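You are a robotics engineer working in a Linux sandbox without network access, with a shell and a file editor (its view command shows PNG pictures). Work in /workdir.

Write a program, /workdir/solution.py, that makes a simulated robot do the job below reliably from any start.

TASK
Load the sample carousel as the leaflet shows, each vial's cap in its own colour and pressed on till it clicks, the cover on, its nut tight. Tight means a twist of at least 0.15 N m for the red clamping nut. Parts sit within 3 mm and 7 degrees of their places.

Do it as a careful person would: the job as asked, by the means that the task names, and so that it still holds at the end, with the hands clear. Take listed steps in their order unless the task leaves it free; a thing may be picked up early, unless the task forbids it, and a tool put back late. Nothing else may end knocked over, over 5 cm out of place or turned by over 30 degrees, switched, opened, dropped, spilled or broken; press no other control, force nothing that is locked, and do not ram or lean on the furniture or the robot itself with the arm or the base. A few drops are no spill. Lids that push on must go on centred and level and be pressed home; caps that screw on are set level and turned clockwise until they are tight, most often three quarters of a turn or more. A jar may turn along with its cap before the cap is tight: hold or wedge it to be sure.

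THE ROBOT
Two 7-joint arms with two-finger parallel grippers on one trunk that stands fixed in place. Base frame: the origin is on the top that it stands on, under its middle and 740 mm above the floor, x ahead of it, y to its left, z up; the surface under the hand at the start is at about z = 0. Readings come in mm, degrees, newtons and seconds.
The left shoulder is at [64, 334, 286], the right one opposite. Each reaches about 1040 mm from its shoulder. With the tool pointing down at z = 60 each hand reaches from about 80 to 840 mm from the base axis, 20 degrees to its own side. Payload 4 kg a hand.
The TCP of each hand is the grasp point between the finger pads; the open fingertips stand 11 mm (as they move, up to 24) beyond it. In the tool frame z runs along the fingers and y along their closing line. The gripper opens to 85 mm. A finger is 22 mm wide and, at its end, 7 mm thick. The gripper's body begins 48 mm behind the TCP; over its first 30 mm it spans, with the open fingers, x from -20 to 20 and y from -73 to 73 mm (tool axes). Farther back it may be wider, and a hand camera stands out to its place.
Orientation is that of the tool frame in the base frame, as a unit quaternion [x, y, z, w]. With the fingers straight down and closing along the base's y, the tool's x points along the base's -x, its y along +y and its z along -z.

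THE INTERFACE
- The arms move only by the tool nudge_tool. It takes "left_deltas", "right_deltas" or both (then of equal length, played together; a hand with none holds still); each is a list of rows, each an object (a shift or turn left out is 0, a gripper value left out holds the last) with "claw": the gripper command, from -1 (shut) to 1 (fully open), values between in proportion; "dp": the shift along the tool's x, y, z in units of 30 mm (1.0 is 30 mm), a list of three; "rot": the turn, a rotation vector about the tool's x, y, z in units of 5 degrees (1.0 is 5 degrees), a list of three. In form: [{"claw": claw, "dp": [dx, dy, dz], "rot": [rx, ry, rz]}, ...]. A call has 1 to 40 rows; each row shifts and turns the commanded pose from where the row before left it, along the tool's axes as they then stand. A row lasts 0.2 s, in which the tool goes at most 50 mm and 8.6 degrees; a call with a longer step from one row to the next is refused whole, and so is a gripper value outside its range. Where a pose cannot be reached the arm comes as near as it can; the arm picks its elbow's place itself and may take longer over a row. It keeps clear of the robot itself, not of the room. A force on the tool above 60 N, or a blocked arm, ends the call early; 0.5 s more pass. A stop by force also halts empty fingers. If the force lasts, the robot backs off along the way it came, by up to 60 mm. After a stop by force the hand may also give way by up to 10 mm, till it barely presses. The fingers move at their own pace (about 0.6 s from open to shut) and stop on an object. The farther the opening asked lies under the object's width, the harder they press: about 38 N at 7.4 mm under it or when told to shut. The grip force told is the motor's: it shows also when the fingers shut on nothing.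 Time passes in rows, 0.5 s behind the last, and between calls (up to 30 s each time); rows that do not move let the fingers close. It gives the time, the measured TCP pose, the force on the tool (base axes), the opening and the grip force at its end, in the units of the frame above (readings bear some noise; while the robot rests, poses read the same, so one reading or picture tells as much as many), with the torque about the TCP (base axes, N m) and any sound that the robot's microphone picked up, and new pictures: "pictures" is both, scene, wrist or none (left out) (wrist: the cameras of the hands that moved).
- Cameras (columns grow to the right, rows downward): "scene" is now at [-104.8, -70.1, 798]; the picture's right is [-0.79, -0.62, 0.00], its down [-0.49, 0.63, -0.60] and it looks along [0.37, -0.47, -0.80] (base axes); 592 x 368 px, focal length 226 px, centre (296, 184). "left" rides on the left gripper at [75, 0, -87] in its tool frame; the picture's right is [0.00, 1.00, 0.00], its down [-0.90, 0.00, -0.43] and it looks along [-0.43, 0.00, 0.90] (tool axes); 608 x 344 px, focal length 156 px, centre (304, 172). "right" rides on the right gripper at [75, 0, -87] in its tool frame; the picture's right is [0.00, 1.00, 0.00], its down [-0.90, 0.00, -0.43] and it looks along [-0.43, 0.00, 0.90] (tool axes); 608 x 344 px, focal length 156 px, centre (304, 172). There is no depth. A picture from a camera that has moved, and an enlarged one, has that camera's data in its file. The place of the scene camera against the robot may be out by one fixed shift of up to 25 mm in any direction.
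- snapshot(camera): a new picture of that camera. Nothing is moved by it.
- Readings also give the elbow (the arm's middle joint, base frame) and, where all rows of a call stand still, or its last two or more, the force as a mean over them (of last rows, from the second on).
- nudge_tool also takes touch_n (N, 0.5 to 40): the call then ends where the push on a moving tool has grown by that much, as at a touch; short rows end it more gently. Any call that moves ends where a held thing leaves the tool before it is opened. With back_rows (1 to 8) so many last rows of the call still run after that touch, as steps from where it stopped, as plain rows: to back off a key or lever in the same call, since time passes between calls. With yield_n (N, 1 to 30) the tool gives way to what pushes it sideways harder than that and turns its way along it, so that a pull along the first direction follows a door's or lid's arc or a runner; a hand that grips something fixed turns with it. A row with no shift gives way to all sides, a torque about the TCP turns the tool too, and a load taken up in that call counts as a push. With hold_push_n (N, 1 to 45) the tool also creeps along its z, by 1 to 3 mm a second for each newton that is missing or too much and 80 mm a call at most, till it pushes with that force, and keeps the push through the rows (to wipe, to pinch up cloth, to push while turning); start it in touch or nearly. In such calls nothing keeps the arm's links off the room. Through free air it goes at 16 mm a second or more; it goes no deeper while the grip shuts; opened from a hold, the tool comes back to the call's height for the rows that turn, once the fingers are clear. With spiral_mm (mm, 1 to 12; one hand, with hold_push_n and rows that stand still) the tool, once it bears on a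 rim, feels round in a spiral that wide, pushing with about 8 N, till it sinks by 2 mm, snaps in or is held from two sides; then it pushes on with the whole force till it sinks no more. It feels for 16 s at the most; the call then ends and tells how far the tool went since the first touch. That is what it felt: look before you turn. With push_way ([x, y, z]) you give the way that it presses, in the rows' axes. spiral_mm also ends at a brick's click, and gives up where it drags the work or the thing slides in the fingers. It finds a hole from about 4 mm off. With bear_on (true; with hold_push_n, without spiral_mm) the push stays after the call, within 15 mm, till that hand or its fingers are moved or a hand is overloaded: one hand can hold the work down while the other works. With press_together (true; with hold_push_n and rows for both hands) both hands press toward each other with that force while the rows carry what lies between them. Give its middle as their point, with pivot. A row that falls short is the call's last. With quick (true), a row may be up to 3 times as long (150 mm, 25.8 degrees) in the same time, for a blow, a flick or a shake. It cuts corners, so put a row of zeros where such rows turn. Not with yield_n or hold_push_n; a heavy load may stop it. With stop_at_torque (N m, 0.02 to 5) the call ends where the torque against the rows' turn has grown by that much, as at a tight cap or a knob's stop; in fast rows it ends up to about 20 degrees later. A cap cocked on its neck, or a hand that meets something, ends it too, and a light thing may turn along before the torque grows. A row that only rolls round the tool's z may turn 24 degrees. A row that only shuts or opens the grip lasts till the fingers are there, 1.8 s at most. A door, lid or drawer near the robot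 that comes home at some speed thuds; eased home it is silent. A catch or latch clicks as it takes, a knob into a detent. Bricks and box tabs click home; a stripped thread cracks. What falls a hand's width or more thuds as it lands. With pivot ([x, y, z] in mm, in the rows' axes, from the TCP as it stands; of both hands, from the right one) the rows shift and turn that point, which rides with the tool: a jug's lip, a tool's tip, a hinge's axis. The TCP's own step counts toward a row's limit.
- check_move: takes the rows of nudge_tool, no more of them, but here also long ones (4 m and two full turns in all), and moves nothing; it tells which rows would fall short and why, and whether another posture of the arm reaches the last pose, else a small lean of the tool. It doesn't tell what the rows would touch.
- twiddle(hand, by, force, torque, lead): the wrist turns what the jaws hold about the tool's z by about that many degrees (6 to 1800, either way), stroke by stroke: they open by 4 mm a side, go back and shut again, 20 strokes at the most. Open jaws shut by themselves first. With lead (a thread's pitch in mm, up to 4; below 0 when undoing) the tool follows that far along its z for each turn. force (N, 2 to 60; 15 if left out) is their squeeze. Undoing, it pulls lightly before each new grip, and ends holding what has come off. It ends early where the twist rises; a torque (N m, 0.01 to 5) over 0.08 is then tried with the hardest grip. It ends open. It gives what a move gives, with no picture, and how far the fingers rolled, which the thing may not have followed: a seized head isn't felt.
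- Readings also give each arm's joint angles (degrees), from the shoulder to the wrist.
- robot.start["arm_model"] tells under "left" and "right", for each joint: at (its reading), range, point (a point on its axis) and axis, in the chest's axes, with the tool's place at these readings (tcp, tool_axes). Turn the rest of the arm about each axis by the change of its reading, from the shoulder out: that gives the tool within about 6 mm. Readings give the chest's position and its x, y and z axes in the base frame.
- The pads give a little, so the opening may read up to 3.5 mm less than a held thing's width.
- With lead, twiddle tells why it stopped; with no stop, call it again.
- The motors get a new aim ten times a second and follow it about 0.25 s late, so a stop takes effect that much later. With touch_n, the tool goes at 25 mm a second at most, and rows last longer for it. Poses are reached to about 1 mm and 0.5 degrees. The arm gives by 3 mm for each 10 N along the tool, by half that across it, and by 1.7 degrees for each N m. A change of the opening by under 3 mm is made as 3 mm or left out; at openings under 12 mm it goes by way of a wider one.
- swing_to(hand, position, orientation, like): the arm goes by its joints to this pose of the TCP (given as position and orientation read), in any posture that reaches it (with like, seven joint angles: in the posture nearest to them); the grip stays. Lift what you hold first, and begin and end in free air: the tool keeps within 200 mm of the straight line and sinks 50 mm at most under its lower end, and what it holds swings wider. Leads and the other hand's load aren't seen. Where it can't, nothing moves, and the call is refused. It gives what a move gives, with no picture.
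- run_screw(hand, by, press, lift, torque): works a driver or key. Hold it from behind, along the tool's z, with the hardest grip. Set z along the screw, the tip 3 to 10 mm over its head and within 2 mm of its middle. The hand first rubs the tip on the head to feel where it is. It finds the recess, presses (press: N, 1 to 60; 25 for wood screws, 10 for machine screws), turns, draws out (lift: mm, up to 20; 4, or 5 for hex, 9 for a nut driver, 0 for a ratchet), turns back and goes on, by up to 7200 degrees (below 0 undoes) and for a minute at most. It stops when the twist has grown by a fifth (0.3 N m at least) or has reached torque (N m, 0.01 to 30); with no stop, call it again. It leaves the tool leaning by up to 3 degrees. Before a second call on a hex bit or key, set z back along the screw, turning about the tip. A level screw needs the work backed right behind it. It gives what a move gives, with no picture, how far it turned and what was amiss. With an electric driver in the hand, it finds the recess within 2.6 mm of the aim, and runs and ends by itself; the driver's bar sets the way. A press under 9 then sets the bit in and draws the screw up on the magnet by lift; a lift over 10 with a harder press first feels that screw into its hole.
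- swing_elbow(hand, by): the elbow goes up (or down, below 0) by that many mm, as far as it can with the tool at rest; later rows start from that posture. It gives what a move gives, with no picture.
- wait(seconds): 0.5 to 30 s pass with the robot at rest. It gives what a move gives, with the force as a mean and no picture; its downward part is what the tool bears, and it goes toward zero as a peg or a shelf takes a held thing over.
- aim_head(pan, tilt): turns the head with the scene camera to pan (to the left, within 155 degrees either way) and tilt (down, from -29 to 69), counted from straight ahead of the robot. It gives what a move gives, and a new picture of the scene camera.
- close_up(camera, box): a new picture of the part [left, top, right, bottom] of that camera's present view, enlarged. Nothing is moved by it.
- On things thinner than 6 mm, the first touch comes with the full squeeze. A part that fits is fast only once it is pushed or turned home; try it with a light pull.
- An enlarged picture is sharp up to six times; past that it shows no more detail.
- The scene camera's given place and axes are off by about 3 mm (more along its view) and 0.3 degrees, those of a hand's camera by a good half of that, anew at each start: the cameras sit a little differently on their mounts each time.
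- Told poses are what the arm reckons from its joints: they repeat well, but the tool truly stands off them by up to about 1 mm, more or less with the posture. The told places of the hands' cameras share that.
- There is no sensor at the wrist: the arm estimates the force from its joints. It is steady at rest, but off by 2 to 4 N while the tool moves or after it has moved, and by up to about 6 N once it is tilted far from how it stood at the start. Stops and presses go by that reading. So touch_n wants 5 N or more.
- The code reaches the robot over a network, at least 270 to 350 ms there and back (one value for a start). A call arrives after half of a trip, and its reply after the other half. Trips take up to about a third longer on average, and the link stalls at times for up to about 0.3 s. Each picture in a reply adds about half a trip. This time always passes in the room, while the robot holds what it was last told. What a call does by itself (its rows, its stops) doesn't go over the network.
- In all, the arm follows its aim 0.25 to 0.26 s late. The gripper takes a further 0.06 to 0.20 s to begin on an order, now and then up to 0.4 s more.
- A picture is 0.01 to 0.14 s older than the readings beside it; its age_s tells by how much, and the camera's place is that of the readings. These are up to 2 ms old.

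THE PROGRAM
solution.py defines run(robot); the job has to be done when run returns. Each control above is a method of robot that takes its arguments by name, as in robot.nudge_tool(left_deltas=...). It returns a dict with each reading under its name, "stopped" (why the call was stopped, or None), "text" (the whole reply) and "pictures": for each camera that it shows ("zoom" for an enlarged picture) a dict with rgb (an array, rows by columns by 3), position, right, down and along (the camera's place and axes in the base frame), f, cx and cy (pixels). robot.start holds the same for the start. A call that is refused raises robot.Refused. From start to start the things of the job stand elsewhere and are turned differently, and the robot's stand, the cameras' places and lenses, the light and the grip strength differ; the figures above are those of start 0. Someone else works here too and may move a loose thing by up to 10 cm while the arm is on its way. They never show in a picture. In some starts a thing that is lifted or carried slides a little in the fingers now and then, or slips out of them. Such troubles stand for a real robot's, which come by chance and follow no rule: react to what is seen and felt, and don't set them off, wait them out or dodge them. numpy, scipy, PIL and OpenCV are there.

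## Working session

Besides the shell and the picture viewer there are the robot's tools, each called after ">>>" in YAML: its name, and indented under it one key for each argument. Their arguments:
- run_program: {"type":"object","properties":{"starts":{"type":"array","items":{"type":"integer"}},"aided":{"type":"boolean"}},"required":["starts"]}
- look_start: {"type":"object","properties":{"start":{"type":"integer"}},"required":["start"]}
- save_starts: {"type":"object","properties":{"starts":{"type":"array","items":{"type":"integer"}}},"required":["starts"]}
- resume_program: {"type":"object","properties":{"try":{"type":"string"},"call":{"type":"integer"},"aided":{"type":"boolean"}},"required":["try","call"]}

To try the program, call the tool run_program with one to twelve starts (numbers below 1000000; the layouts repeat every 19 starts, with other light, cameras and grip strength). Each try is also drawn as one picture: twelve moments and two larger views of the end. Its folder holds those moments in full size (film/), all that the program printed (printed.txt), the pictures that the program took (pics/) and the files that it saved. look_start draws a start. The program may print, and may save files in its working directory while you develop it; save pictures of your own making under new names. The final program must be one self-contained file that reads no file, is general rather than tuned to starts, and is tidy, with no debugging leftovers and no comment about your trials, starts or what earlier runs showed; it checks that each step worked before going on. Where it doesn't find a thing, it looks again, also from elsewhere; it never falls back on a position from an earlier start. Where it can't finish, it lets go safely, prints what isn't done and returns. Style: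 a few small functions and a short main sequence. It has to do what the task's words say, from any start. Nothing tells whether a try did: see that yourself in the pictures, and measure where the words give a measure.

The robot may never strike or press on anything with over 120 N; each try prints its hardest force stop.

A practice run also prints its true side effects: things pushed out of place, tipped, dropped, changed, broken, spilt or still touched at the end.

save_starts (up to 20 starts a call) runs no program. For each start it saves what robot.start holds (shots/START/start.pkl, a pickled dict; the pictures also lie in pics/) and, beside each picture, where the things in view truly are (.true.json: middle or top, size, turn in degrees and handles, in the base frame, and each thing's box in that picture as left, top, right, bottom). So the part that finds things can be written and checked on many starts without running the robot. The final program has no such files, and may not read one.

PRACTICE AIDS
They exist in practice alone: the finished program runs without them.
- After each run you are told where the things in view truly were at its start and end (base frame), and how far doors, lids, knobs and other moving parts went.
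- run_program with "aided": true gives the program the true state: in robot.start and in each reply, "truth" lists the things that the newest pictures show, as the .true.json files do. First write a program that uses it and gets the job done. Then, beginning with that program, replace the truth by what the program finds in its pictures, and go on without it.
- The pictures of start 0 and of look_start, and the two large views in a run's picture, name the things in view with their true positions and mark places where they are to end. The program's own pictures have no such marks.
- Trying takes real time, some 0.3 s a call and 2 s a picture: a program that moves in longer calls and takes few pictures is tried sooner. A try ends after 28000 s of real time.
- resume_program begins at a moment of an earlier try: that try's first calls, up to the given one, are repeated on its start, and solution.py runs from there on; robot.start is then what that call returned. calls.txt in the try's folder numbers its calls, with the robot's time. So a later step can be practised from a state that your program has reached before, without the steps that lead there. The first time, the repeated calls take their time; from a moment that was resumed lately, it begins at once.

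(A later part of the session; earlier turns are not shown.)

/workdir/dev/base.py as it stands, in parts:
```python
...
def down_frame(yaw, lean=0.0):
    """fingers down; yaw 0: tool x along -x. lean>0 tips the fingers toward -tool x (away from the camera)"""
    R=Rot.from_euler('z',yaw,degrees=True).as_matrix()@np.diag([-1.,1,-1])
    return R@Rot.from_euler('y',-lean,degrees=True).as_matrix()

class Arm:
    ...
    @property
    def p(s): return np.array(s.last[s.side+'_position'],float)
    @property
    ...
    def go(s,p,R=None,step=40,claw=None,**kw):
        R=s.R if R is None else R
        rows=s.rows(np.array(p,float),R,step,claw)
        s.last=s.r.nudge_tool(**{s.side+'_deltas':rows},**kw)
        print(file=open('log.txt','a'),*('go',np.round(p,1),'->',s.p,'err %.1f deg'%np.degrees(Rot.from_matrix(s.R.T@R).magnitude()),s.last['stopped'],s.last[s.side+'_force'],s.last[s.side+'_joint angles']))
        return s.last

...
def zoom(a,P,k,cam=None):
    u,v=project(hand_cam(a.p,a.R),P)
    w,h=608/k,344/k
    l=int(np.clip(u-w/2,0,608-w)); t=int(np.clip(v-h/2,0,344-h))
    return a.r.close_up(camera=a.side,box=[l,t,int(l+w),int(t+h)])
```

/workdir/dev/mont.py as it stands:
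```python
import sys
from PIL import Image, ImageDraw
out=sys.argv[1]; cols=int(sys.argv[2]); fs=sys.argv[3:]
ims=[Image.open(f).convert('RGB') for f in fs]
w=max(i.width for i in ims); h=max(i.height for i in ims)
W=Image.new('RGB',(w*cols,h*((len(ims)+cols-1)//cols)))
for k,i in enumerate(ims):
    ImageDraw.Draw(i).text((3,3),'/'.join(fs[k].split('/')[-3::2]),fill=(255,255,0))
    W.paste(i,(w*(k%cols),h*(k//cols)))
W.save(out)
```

>>> run_program:
  starts: [15]
  aided: true

```text
start 15: the program ran to its end; ended at 38 s after 25 calls; force stops 0; side effects: none; picture: runs/007_start15/film.png
truly, at the start (base frame, mm): sample carousel middle [506.0, -622.0, 50.0], turned -48.0 degrees; white vial middle [377.0, -419.0, 30.0], turned -45.0 degrees; blue vial middle [290.0, -376.0, 11.0], turned 38.0 degrees; blue vial middle [408.0, -450.0, 30.0], turned -45.0 degrees; orange vial middle [305.0, -461.0, 30.0], turned -170.0 degrees; green vial middle [472.0, -449.0, 30.0], turned -45.0 degrees; orange vial middle [358.0, -308.0, 24.0], turned 36.0 degrees; orange vial middle [441.0, -418.0, 30.0], turned -45.0 degrees; carousel cover middle [637.0, -782.0, 23.0], turned 139.0 degrees; white snap cap middle [374.0, -484.0, 12.0], turned 135.0 degrees; blue snap cap middle [252.0, -470.0, 9.0], turned 83.0 degrees; blue snap cap middle [332.0, -340.0, 6.0], turned -134.0 degrees; orange snap cap middle [322.0, -532.0, 11.0], turned 114.0 degrees; green snap cap middle [382.0, -580.0, 9.0], turned 13.0 degrees; orange snap cap middle [439.0, -482.0, 13.0], turned -124.0 degrees; orange snap cap middle [405.0, -515.0, 12.0], turned 135.0 degrees
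truly, at the end (base frame, mm): sample carousel middle [506.0, -622.0, 50.0], turned -48.0 degrees; white vial middle [377.0, -419.0, 30.0], turned -45.0 degrees; blue vial middle [290.0, -376.0, 11.0], turned 38.0 degrees; blue vial middle [408.0, -450.0, 30.0], turned -45.0 degrees; orange vial middle [305.0, -461.0, 30.0], turned -170.0 degrees; green vial middle [472.0, -449.0, 30.0], turned -45.0 degrees; orange vial middle [358.0, -308.0, 24.0], turned 36.0 degrees; orange vial middle [441.0, -418.0, 30.0], turned -45.0 degrees; carousel cover middle [637.0, -782.0, 23.0], turned 139.0 degrees; white snap cap middle [374.0, -484.0, 12.0], turned 135.0 degrees; blue snap cap middle [252.0, -470.0, 9.0], turned 83.0 degrees; blue snap cap middle [332.0, -340.0, 6.0], turned -134.0 degrees; orange snap cap middle [322.0, -532.0, 11.0], turned 114.0 degrees; green snap cap middle [382.0, -580.0, 9.0], turned 13.0 degrees; orange snap cap middle [439.0, -482.0, 13.0], turned -124.0 degrees; orange snap cap middle [405.0, -515.0, 12.0], turned 135.0 degrees
[480.4, -200.2, 249.8] [-0.384, 0.924, 0.001, -0.001] 25.6
[478.3, -199.4, 249.2] [0.491, 0.871, -0.001, 0.002]
```

```bash
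cd /workdir; d=$(ls -d runs/*_start15 | tail -1); cat $d/log.txt | cut -c1-170; python3 dev/mont.py pics/m.png 3 $(ls $d/pics/*zoom.png)
```

```text
go [ 453.  -507.   212.6] -> [ 453.1 -506.9  212.4] err 0.1 deg None [0.2, -0.3, -2.5] [-4.0, 23.2, 28.5, 98.1, -12.3, 62.0, -98.6]
go [ 451.  -489.    93.5] -> [ 451.4 -488.7   93.8] err 0.2 deg None [-0.6, 1.0, -0.9] [-30.5, 31.1, 8.3, 115.3, -40.7, 38.4, -64.2]
go [ 380.4 -479.6  101.3] -> [ 379.3 -480.1  100.7] err 0.5 deg None [-0.4, 0.0, -1.8] [-67.3, 35.1, -11.3, 126.3, -53.3, 42.6, -29.9]
go [ 461.4 -618.6  111.3] -> [ 462.3 -618.5  110.6] err 0.6 deg None [-1.7, -1.1, 0.3] [-67.2, 50.2, -7.3, 91.9, -46.4, 65.6, -42.5]
go [ 635.2 -800.   151.3] -> [ 633.9 -799.9  151.3] err 0.2 deg None [-1.3, 0.0, -3.0] [-56.5, 52.2, -3.7, 76.3, -67.4, 39.8, -74.9]
go [ 715.2 -860.   131.3] -> [ 715.7 -860.6  131.5] err 0.3 deg None [-0.6, 1.7, -2.4] [-50.6, 66.5, 3.8, 46.7, -60.3, 47.8, -93.6]
go [ 503.  -547.   212.6] -> [ 504.8 -545.9  213.6] err 0.2 deg None [0.0, -0.8, -0.6] [-12.2, 30.3, 21.9, 85.1, -11.6, 67.0, -99.0]
go [ 480 -200  250] -> [ 479.7 -200.6  249.9] err 0.4 deg None [-1.2, 0.7, -0.9] [50.8, 63.1, -8.2, 12.0, 7.6, 105.3, 82.2]
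go [ 397.  -497.   212.6] -> [ 396.8 -496.8  213.1] err 0.2 deg None [0.6, -1.0, 0.5] [-24.1, 15.2, 3.2, 107.3, -1.2, 57.5, -17.3]
go [ 478.6 -418.6  331.3] -> [ 464.2 -432.8  308.7] err 9.5 deg None [0.4, 0.3, -1.4] [-31.8, 44.5, -17.9, 55.2, -7.4, 117.5, -31.6]
go [ 480 -200  250] -> [ 478.3 -199.4  249.2] err 11.2 deg None [0.5, -0.1, -0.4] [45.3, 70.4, -103.2, 16.8, 96.8, 112.2, 175.7]
```

View /workdir/pics/m.png

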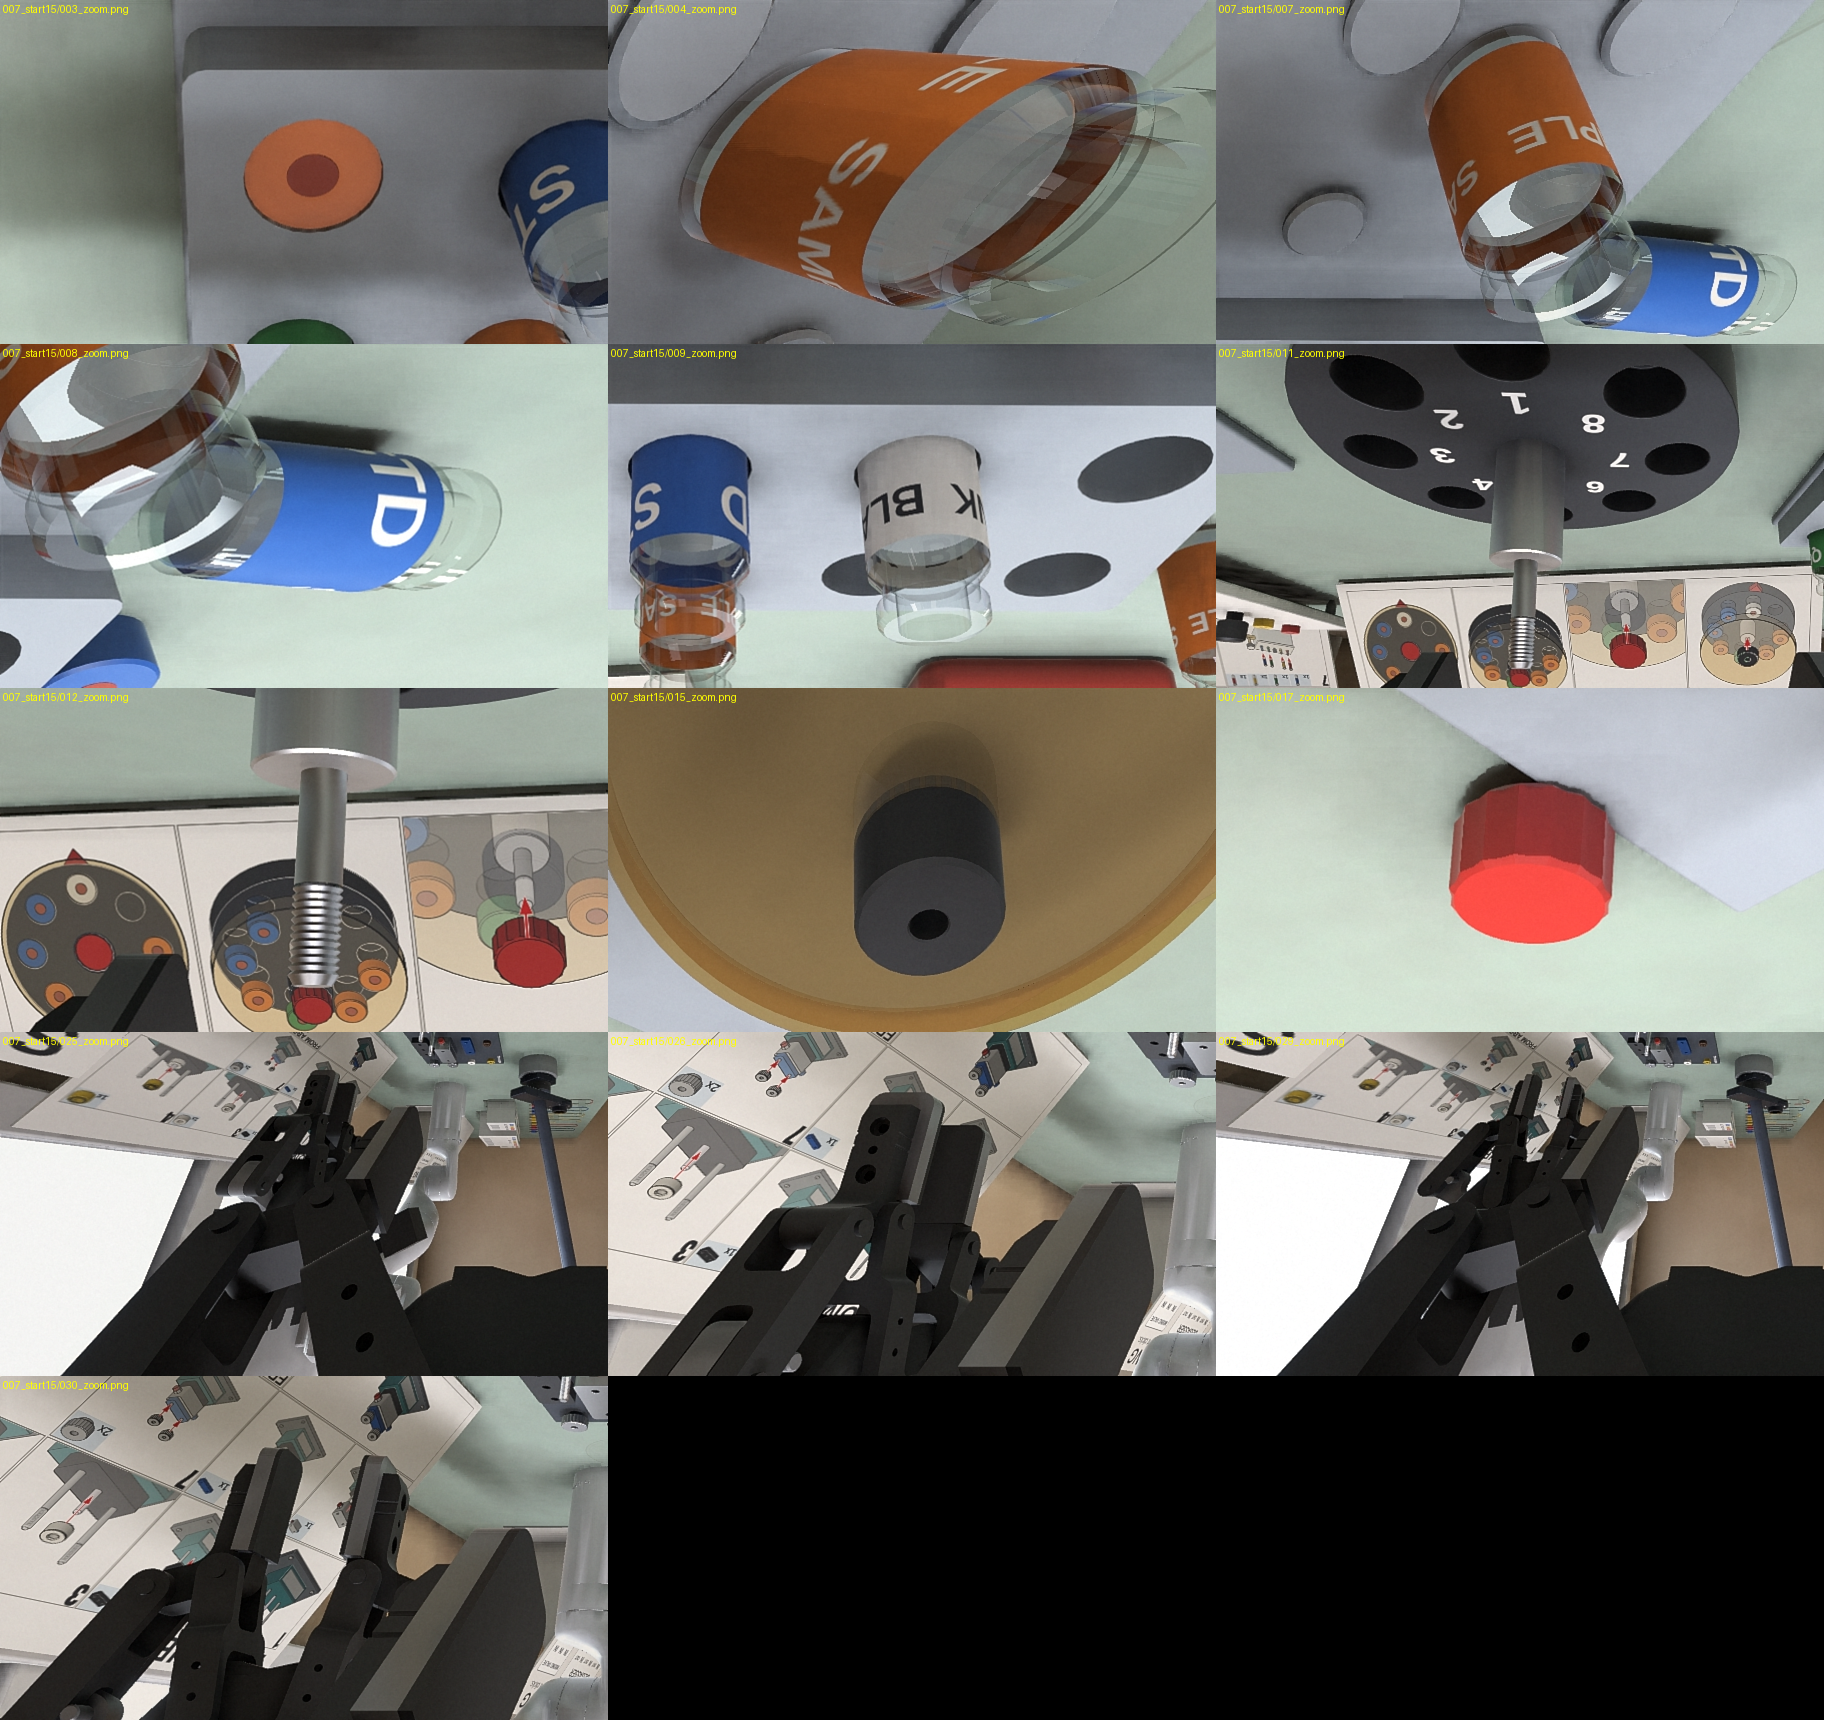

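```bash
cd /workdir; cat > dev/tools.py <<'E'
import numpy as np, cv2, json, glob
from PIL import Image
from scipy.optimize import least_squares
from scipy.ndimage import map_coordinates
def load(f):
    f=f.replace('.png','').replace('.json','')
    p=json.load(open(f+'.json'))
    for k in('position','right','down','along'): p[k]=np.array(p[k],float)
    p['rgb']=np.array(Image.open(f+'.png').convert('RGB')); return p
def project(pic,P):
    d=np.asarray(P,float)-pic['position']; w=d@pic['along']
    return np.stack([pic['cx']+pic['f']*(d@pic['right'])/w, pic['cy']+pic['f']*(d@pic['down'])/w],-1)
def ray(pic,u,v): return pic['along']+pic['right']*(u-pic['cx'])/pic['f']+pic['down']*(v-pic['cy'])/pic['f']
def onz(pic,u,v,z):
    d=ray(pic,u,v); return pic['position']+d*(z-pic['position'][2])/d[2]
def circle(c,r,n=60):
    t=np.linspace(0,2*np.pi,n,endpoint=False); return np.asarray(c,float)+r*np.stack([np.cos(t),np.sin(t),0*t],1)
def draw(pic,curves,scale=1,img=None,col=(255,0,255)):
    im=cv2.resize(pic['rgb'],None,fx=scale,fy=scale,interpolation=cv2.INTER_CUBIC) if img is None else img
    for c in curves:
        for u,v in project(pic,c)*scale:
            if abs(u)<1e4 and abs(v)<1e4: cv2.circle(im,(int(u),int(v)),1,col,-1)
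    return im
def save(ims,cols,f='/workdir/pics/m.png'):
    h=max(i.shape[0] for i in ims); w=max(i.shape[1] for i in ims)
    W=np.zeros((h*((len(ims)+cols-1)//cols),w*cols,3),np.uint8)
    for k,i in enumerate(ims):
        if i.ndim==2: i=np.dstack([i]*3)
        W[h*(k//cols):h*(k//cols)+i.shape[0],w*(k%cols):w*(k%cols)+i.shape[1]]=i
    Image.fromarray(W).save(f)
def tri(obs):
    A=np.zeros((3,3));b=np.zeros(3)
    for p,u,v in obs:
        d=ray(p,u,v); d/=np.linalg.norm(d); M=np.eye(3)-np.outer(d,d); A+=M; b+=M@p['position']
    return np.linalg.solve(A,b)
def onaxis(pic,u,v,xy):
    "z and miss distance of the ray against a vertical axis"
    d=ray(pic,u,v); t=(np.array(xy)-pic['position'][:2])@d[:2]/(d[:2]@d[:2]); P=pic['position']+t*d
    return round(P[2],1), round(np.linalg.norm(P[:2]-xy),1)
E
python3 - <<'E'
import sys; sys.path.insert(0,'dev')
from tools import *
D='runs/007_start15/pics/'
p=load(D+'012_zoom'); c=(506,-622)
for nm,u,v in [('post rim L',250,75),('post rim R',398,78),('pin L',300,130),('pin R',347,130),('thread start',320,200),('tip',312,310),('threadL',293,250),('threadR',340,250)]: print(nm,onaxis(p,u,v,c))
p=load(D+'011_zoom')
for nm,u,v in [('post foot L',280,110),('post foot R',350,110),('rimL',70,25),('rimR',523,85)]: print(nm,onaxis(p,u,v,c))
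p=load(D+'009_zoom'); c=(377,-419)
for nm,u,v in [('label top L',255,212),('label top R',383,212),('hole L',246,125),('hole R',375,125),('lip L',270,262),('lip R',385,262),('lip top L',270,277),('neck L',278,245),('neck R',372,245)]: print(nm,onaxis(p,u,v,c))
p=load(D+'015_zoom'); c=(637,-782)
for nm,u,v in [('hub top c',321,237),('hub top L',247,230),('hub top R',398,228),('hole L',300,237),('hole R',341,236),('hubfoot L',247,150),('hub below L',250,80)]: print(nm,onaxis(p,u,v,c))
p=load(D+'017_zoom'); c=(761,-853)
for nm,u,v in [('nut L',234,200),('nut R',397,200),('nut c',316,210)]: print(nm,onaxis(p,u,v,c))
p=load(D+'003_zoom'); c=(439,-482)
for nm,u,v in [('cap L',245,176),('cap R',381,174),('dot c',313,175),('dot L',287,175)]: print(nm,onaxis(p,u,v,c))
print(onz(p,313,175,19))
p=load(D+'007_zoom'); c=(305,-461)
for nm,u,v in [('lab bot L',212,105),('lab bot R',356,62),('lab top L',247,247),('lab top R',402,185)]: print(nm,onaxis(p,u,v,c))
ims=[]
for f in ['007','009']:
  p=load(D+f+'_zoom'); cs=[]
  for c in [(305,-461),(377,-419),(408,-450)]:
    cs+=[circle([*c,6+z],r,40) for z,r in [(0,11),(3,11),(33,11),(47,10)]]
  ims.append(draw(p,cs,1.5))
save(ims,2)
E
```

```text
post rim L (np.float64(64.4), np.float64(9.3))
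post rim R (np.float64(63.5), np.float64(13.8))
pin L (np.float64(72.7), np.float64(1.2))
pin R (np.float64(72.3), np.float64(6.1))
thread start (np.float64(83.7), np.float64(2.5))
tip (np.float64(100.5), np.float64(2.2))
threadL (np.float64(91.5), np.float64(1.1))
threadR (np.float64(91.4), np.float64(5.9))
post foot L (np.float64(28.5), np.float64(9.3))
post foot R (np.float64(25.9), np.float64(13.9))
rimL (np.float64(27.9), np.float64(66.6))
rimR (np.float64(29.7), np.float64(70.8))
label top L (np.float64(37.0), np.float64(11.1))
label top R (np.float64(40.3), np.float64(11.7))
hole L (np.float64(17.8), np.float64(11.3))
hole R (np.float64(22.1), np.float64(12.5))
lip L (np.float64(47.5), np.float64(9.1))
lip R (np.float64(50.0), np.float64(10.8))
lip top L (np.float64(50.5), np.float64(9.4))
neck L (np.float64(44.2), np.float64(7.4))
neck R (np.float64(46.4), np.float64(9.0))
hub top c (np.float64(39.2), np.float64(1.2))
hub top L (np.float64(36.7), np.float64(15.6))
hub top R (np.float64(41.8), np.float64(17.9))
hole L (np.float64(38.6), np.float64(3.5))
hole R (np.float64(39.8), np.float64(5.6))
hubfoot L (np.float64(13.8), np.float64(15.4))
hub below L (np.float64(-7.8), np.float64(14.6))
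nut L (np.float64(15.8), np.float64(15.4))
nut R (np.float64(17.0), np.float64(16.5))
nut c (np.float64(17.5), np.float64(0.7))
cap L (np.float64(18.7), np.float64(10.7))
cap R (np.float64(22.8), np.float64(12.3))
dot c (np.float64(18.9), np.float64(1.0))
dot L (np.float64(18.3), np.float64(3.5))
[ 438.17227019 -481.45086385   19.        ]
lab bot L (np.float64(4.2), np.float64(10.0))
lab bot R (np.float64(13.7), np.float64(11.2))
lab top L (np.float64(39.6), np.float64(10.9))
lab top R (np.float64(41.0), np.float64(10.2))
```

View /workdir/pics/m.png

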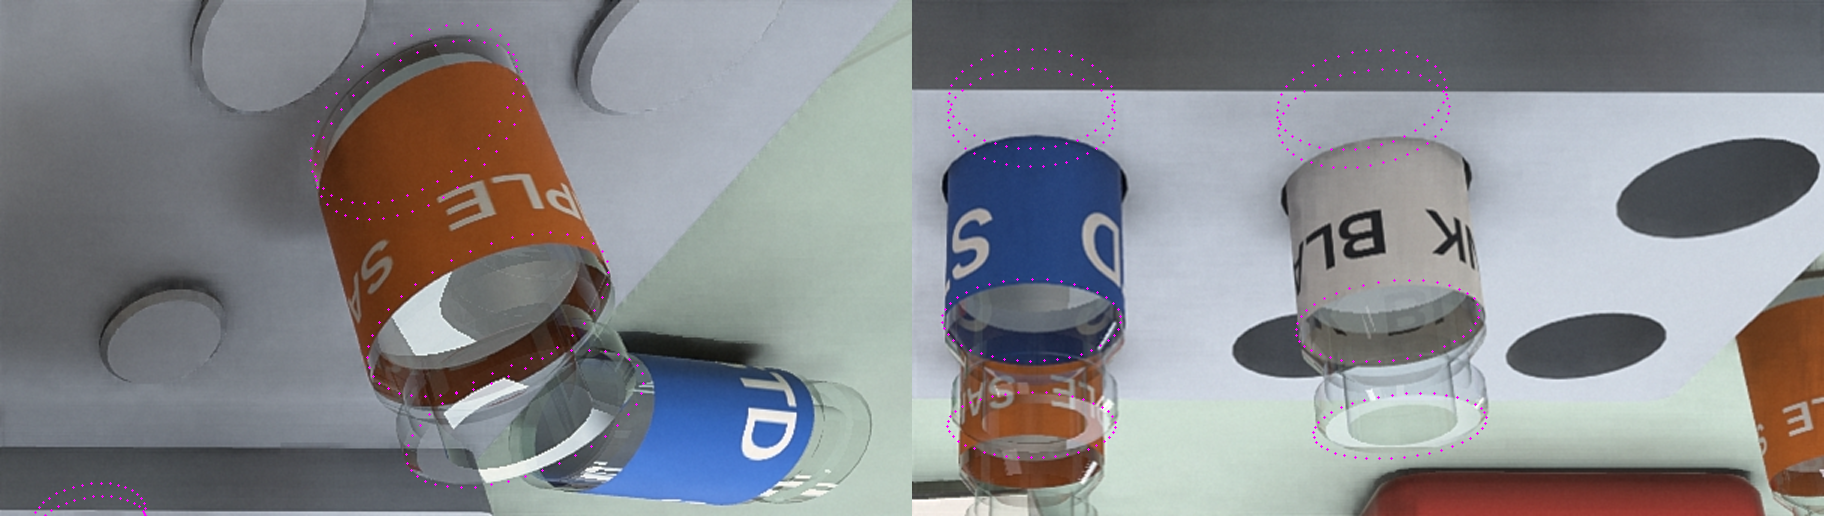

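```bash
cd /workdir
cat dev/base.py > solution.py; cat >> solution.py <<'E'
def log(*a): print(*a,file=open('log.txt','a'))
def run(robot):
    a=Arm(robot)
    def over(c,yaw,lean,P=None,k=None):
        R=down_frame(yaw,lean); a.go(np.array(c)-R@[75,0,-87.4],R)
        if P is not None: return zoom(a,P,k)
    def fine(p,R,n=2):
        for i in range(n): a.go(p,R)
    def grip(w,**kw):
        a.last=robot.nudge_tool(right_deltas=[{'claw':w/42.5-1}]*1,**kw); log('grip',w,a.last['right_gripper_width'],a.last['right_finger_force'],a.p,a.last['right_force'])
    def txt(): log('  ',a.last['stopped'],{k:v for k,v in a.last.items() if k not in robot.start and k!='truth' and 'allow' not in k})
    C=np.array([504.,-626,26])
    for yaw in (30,120,210,300):
        R=down_frame(yaw,0); a.go(C+[0,0,130] if yaw==30 else a.p,down_frame(yaw-45,0)); fine(C+[0,0,130],R); zoom(a,C,2.2)
    for y in (210,120): a.go(C+[0,0,130],down_frame(y,0))
    R=down_frame(60,0); fine([400,-300,250],R,3)
    for d in (0.3,0.3,0.3,-0.3,-0.3,0,0): a.go(a.p+[d,0,0],a.R)
    z=robot.start['pictures']['scene']
    for yaw in (70,160):
        a.go([400,-300,250],down_frame(yaw,0)); grip(25); u,v=project(z,a.p+[0,0,80]); robot.close_up(camera='scene',box=[int(u-70),int(v-44),int(u+70),int(v+44)])
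    a.go([350,-400,200],down_frame(90,0))
    for w in (85,50,25,0):
        grip(w); zoom(a,a.p+a.R@[0,0,10],3.5)
    # vial
    V=np.array([377.,-419,6]); R=down_frame(90,0); grip(34); fine(V+[0,0,110],R); zoom(a,V+[0,0,25],4)
    fine(V+[0,0,50],R); zoom(a,V+[0,0,25],5); grip(14); a.go(V+[0,0,130],R); zoom(a,a.p+a.R@[0,0,25],6)
    ang=np.radians(60); H=C+52*np.array([np.cos(ang),np.sin(ang),0])
    R=down_frame(90,0); a.go([*H[:2],136],R); fine([*H[:2],90],R); zoom(a,C,2.2); zoom(a,a.p+a.R@[0,0,30],6)
    a.go([*H[:2],45],R,step=4,touch_n=6); txt(); zoom(a,a.p+a.R@[0,0,30],5)
    grip(30); a.go([*H[:2],140],R); zoom(a,C,2.2)
E
```

```text
(no output)
```

>>> run_program:
  starts: [0]
  aided: true

```text
start 0: the program ran to its end; ended at 83 s after 63 calls; force stops 0; side effects: none; picture: runs/008_start0/film.png
truly, at the start (base frame, mm): sample carousel middle [504.0, -626.0, 50.0], turned 150.0 degrees; white vial middle [377.0, -419.0, 30.0], turned -45.0 degrees; blue vial middle [351.0, -285.0, 24.0], turned 137.0 degrees; blue vial middle [408.0, -450.0, 30.0], turned -45.0 degrees; orange vial middle [346.0, -388.0, 30.0], turned -45.0 degrees; green vial middle [472.0, -449.0, 30.0], turned -45.0 degrees; orange vial middle [249.0, -393.0, 24.0], turned 33.0 degrees; orange vial middle [441.0, -418.0, 30.0], turned -45.0 degrees; carousel cover middle [700.0, -765.0, 23.0], turned 123.0 degrees; white snap cap middle [374.0, -484.0, 12.0], turned 135.0 degrees; blue snap cap middle [259.0, -481.0, 6.0], turned -140.0 degrees; blue snap cap middle [327.0, -346.0, 6.0], turned -160.0 degrees; orange snap cap middle [312.0, -540.0, 6.0], turned 5.0 degrees; green snap cap middle [372.0, -553.0, 12.0], turned 90.0 degrees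; orange snap cap middle [300.0, -443.0, 12.0], turned -23.0 degrees; orange snap cap middle [405.0, -515.0, 12.0], turned 135.0 degrees
truly, at the end (base frame, mm): sample carousel middle [504.0, -626.0, 50.0], turned 150.0 degrees; white vial middle [525.0, -595.0, 40.0], turned -56.0 degrees; blue vial middle [351.0, -285.0, 24.0], turned 137.0 degrees; blue vial middle [408.0, -450.0, 30.0], turned -45.0 degrees; orange vial middle [346.0, -388.0, 30.0], turned -45.0 degrees; green vial middle [471.0, -449.0, 30.0], turned -45.0 degrees; orange vial middle [249.0, -393.0, 24.0], turned 33.0 degrees; orange vial middle [440.0, -418.0, 30.0], turned -45.0 degrees; carousel cover middle [700.0, -765.0, 23.0], turned 123.0 degrees; white snap cap middle [374.0, -484.0, 12.0], turned 135.0 degrees; blue snap cap middle [259.0, -481.0, 6.0], turned -140.0 degrees; blue snap cap middle [327.0, -346.0, 6.0], turned -160.0 degrees; orange snap cap middle [312.0, -540.0, 6.0], turned 5.0 degrees; green snap cap middle [372.0, -553.0, 12.0], turned 90.0 degrees; orange snap cap middle [300.0, -443.0, 12.0], turned -23.0 degrees; orange snap cap middle [405.0, -515.0, 12.0], turned 135.0 degrees
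```

```bash
cd /workdir; d=$(ls -d runs/*_start0 | tail -1); echo $d; cat $d/log.txt | sed 's/\] \[.*\]$/]/' | cut -c1-150; python3 dev/mont.py pics/m.png 3 $(ls $d/pics/*zoom.png | tail -n +4)
```

```text
runs/008_start0
go [ 504. -626.  156.] -> [ 503.9 -626.1  155.7] err 0.3 deg None [-0.1, -0.7, 0.3]
go [ 504. -626.  156.] -> [ 503.9 -626.4  156.6] err 0.2 deg None [0.0, -1.0, 0.2]
go [ 504. -626.  156.] -> [ 503.4 -625.4  155.3] err 0.1 deg None [-0.6, 0.7, -0.4]
go [ 503.4 -625.4  155.3] -> [ 504.  -625.6  155.8] err 0.2 deg None [1.2, 0.2, -0.7]
go [ 504. -626.  156.] -> [ 503.6 -626.5  156. ] err 0.4 deg None [0.3, 0.6, -0.2]
go [ 504. -626.  156.] -> [ 504.6 -626.   156. ] err 0.4 deg None [0.2, 0.3, -0.4]
go [ 504.6 -626.   156. ] -> [ 504.1 -625.6  155. ] err 0.2 deg None [0.5, 0.1, 0.4]
go [ 504. -626.  156.] -> [ 504.2 -626.6  157.2] err 0.3 deg None [0.2, -0.5, 0.2]
go [ 504. -626.  156.] -> [ 503.7 -625.8  155.5] err 0.5 deg None [0.6, -1.2, 0.5]
go [ 503.7 -625.8  155.5] -> [ 503.8 -626.7  155.5] err 0.6 deg None [-0.2, -1.6, 0.0]
go [ 504. -626.  156.] -> [ 503.9 -625.4  156. ] err 0.4 deg None [-1.0, -1.7, 0.5]
go [ 504. -626.  156.] -> [ 504.1 -625.1  156.4] err 0.3 deg None [-1.5, -0.4, -0.3]
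go [ 504. -626.  156.] -> [ 504.4 -626.7  156.3] err 0.5 deg None [0.5, -1.3, 0.6]
go [ 504. -626.  156.] -> [ 503.6 -626.7  156.4] err 0.2 deg None [0.1, -0.6, 0.5]
go [ 400 -300  250] -> [ 398.5 -299.5  250.2] err 0.2 deg None [1.7, -2.1, -0.1]
go [ 400 -300  250] -> [ 400.7 -299.8  250.1] err 0.3 deg None [0.5, -1.0, -0.2]
go [ 400 -300  250] -> [ 399.8 -300.7  249.9] err 0.3 deg None [-0.2, -0.7, 0.0]
go [ 400.1 -300.7  249.9] -> [ 400.7 -300.1  249.9] err 0.1 deg None [0.3, 0.2, -0.3]
go [ 401.  -300.1  249.9] -> [ 400.6 -299.9  249.8] err 0.1 deg None [-0.3, 0.0, -0.2]
go [ 400.9 -299.9  249.8] -> [ 400.6 -299.9  249.8] err 0.0 deg None [-0.2, 0.0, -0.3]
go [ 400.3 -299.9  249.8] -> [ 400.6 -299.9  249.8] err 0.0 deg None [-0.2, -0.1, -0.3]
go [ 400.3 -299.9  249.8] -> [ 400.6 -299.9  249.8] err 0.0 deg None [-0.2, 0.0, -0.3]
go [ 400.6 -299.9  249.8] -> [ 400.6 -299.9  249.8] err 0.0 deg None [-0.3, 0.0, -0.3]
go [ 400.6 -299.9  249.8] -> [ 400.6 -299.9  249.8] err 0.0 deg None [-0.3, -0.1, -0.3]
go [ 400 -300  250] -> [ 399.9 -300.8  249.6] err 0.0 deg None [0.8, 0.2, -1.3]
grip 25 25.2 0.1 [ 399.8 -300.7  249.6]
go [ 400 -300  250] -> [ 400.7 -299.4  249.4] err 0.5 deg None [0.5, 0.0, 0.1]
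grip 25 25.2 0.1 [ 400.6 -299.5  249.6]
go [ 350 -400  200] -> [ 349.3 -400.2  199.7] err 0.0 deg None [1.0, 0.6, -0.3]
grip 85 85.2 0.0 [ 349.1 -400.2  201. ]
grip 50 50.0 0.0 [ 349.1 -400.2  200.9]
grip 25 25.2 0.0 [ 349.1 -400.2  200.8]
grip 0 0.0 28.6 [ 349.1 -400.2  200.8]
grip 34 34.0 0.0 [ 349.1 -400.2  200.8]
go [ 377. -419.  116.] -> [ 376.9 -418.9  115.5] err 0.2 deg None [-0.8, 0.0, 0.8]
go [ 377. -419.  116.] -> [ 376.9 -418.9  115.5] err 0.2 deg None [-0.9, 0.1, 0.6]
go [ 377. -419.   56.] -> [ 376.9 -419.1   56.1] err 0.2 deg None [0.0, 0.1, 0.0]
go [ 377. -419.   56.] -> [ 377.  -419.4   56.8] err 0.2 deg None [-0.5, 0.2, -0.1]
grip 14 22.0 36.9 [ 377.3 -419.4   56.7]
go [ 377. -419.  136.] -> [ 377.  -418.9  136.1] err 0.3 deg None [0.6, 0.2, 0.1]
go [ 530. -581.  136.] -> [ 530.  -581.4  135.3] err 0.1 deg None [0.5, -0.1, -1.4]
go [ 530. -581.   90.] -> [ 529.8 -580.6   89.5] err 0.2 deg None [0.8, -0.1, 1.2]
go [ 530. -581.   90.] -> [ 530.2 -580.2   90.3] err 0.3 deg None [-0.5, 0.4, 0.5]
go [ 530. -581.   45.] -> [ 530.5 -581.2   75.7] err 0.2 deg stopped in row 6 (right hand): the force on the tool changed by as much as was asked; the
   stopped in row 6 (right hand): the force on the tool changed by as much as was asked; the commanded pose now lies on the row's line, as far along a
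grip 30 30.4 0.1 [ 530.5 -581.1   75.6]
go [ 530. -581.  140.] -> [ 529.  -580.8  140.9] err 0.4 deg None [0.4, -0.5, -1.8]
```

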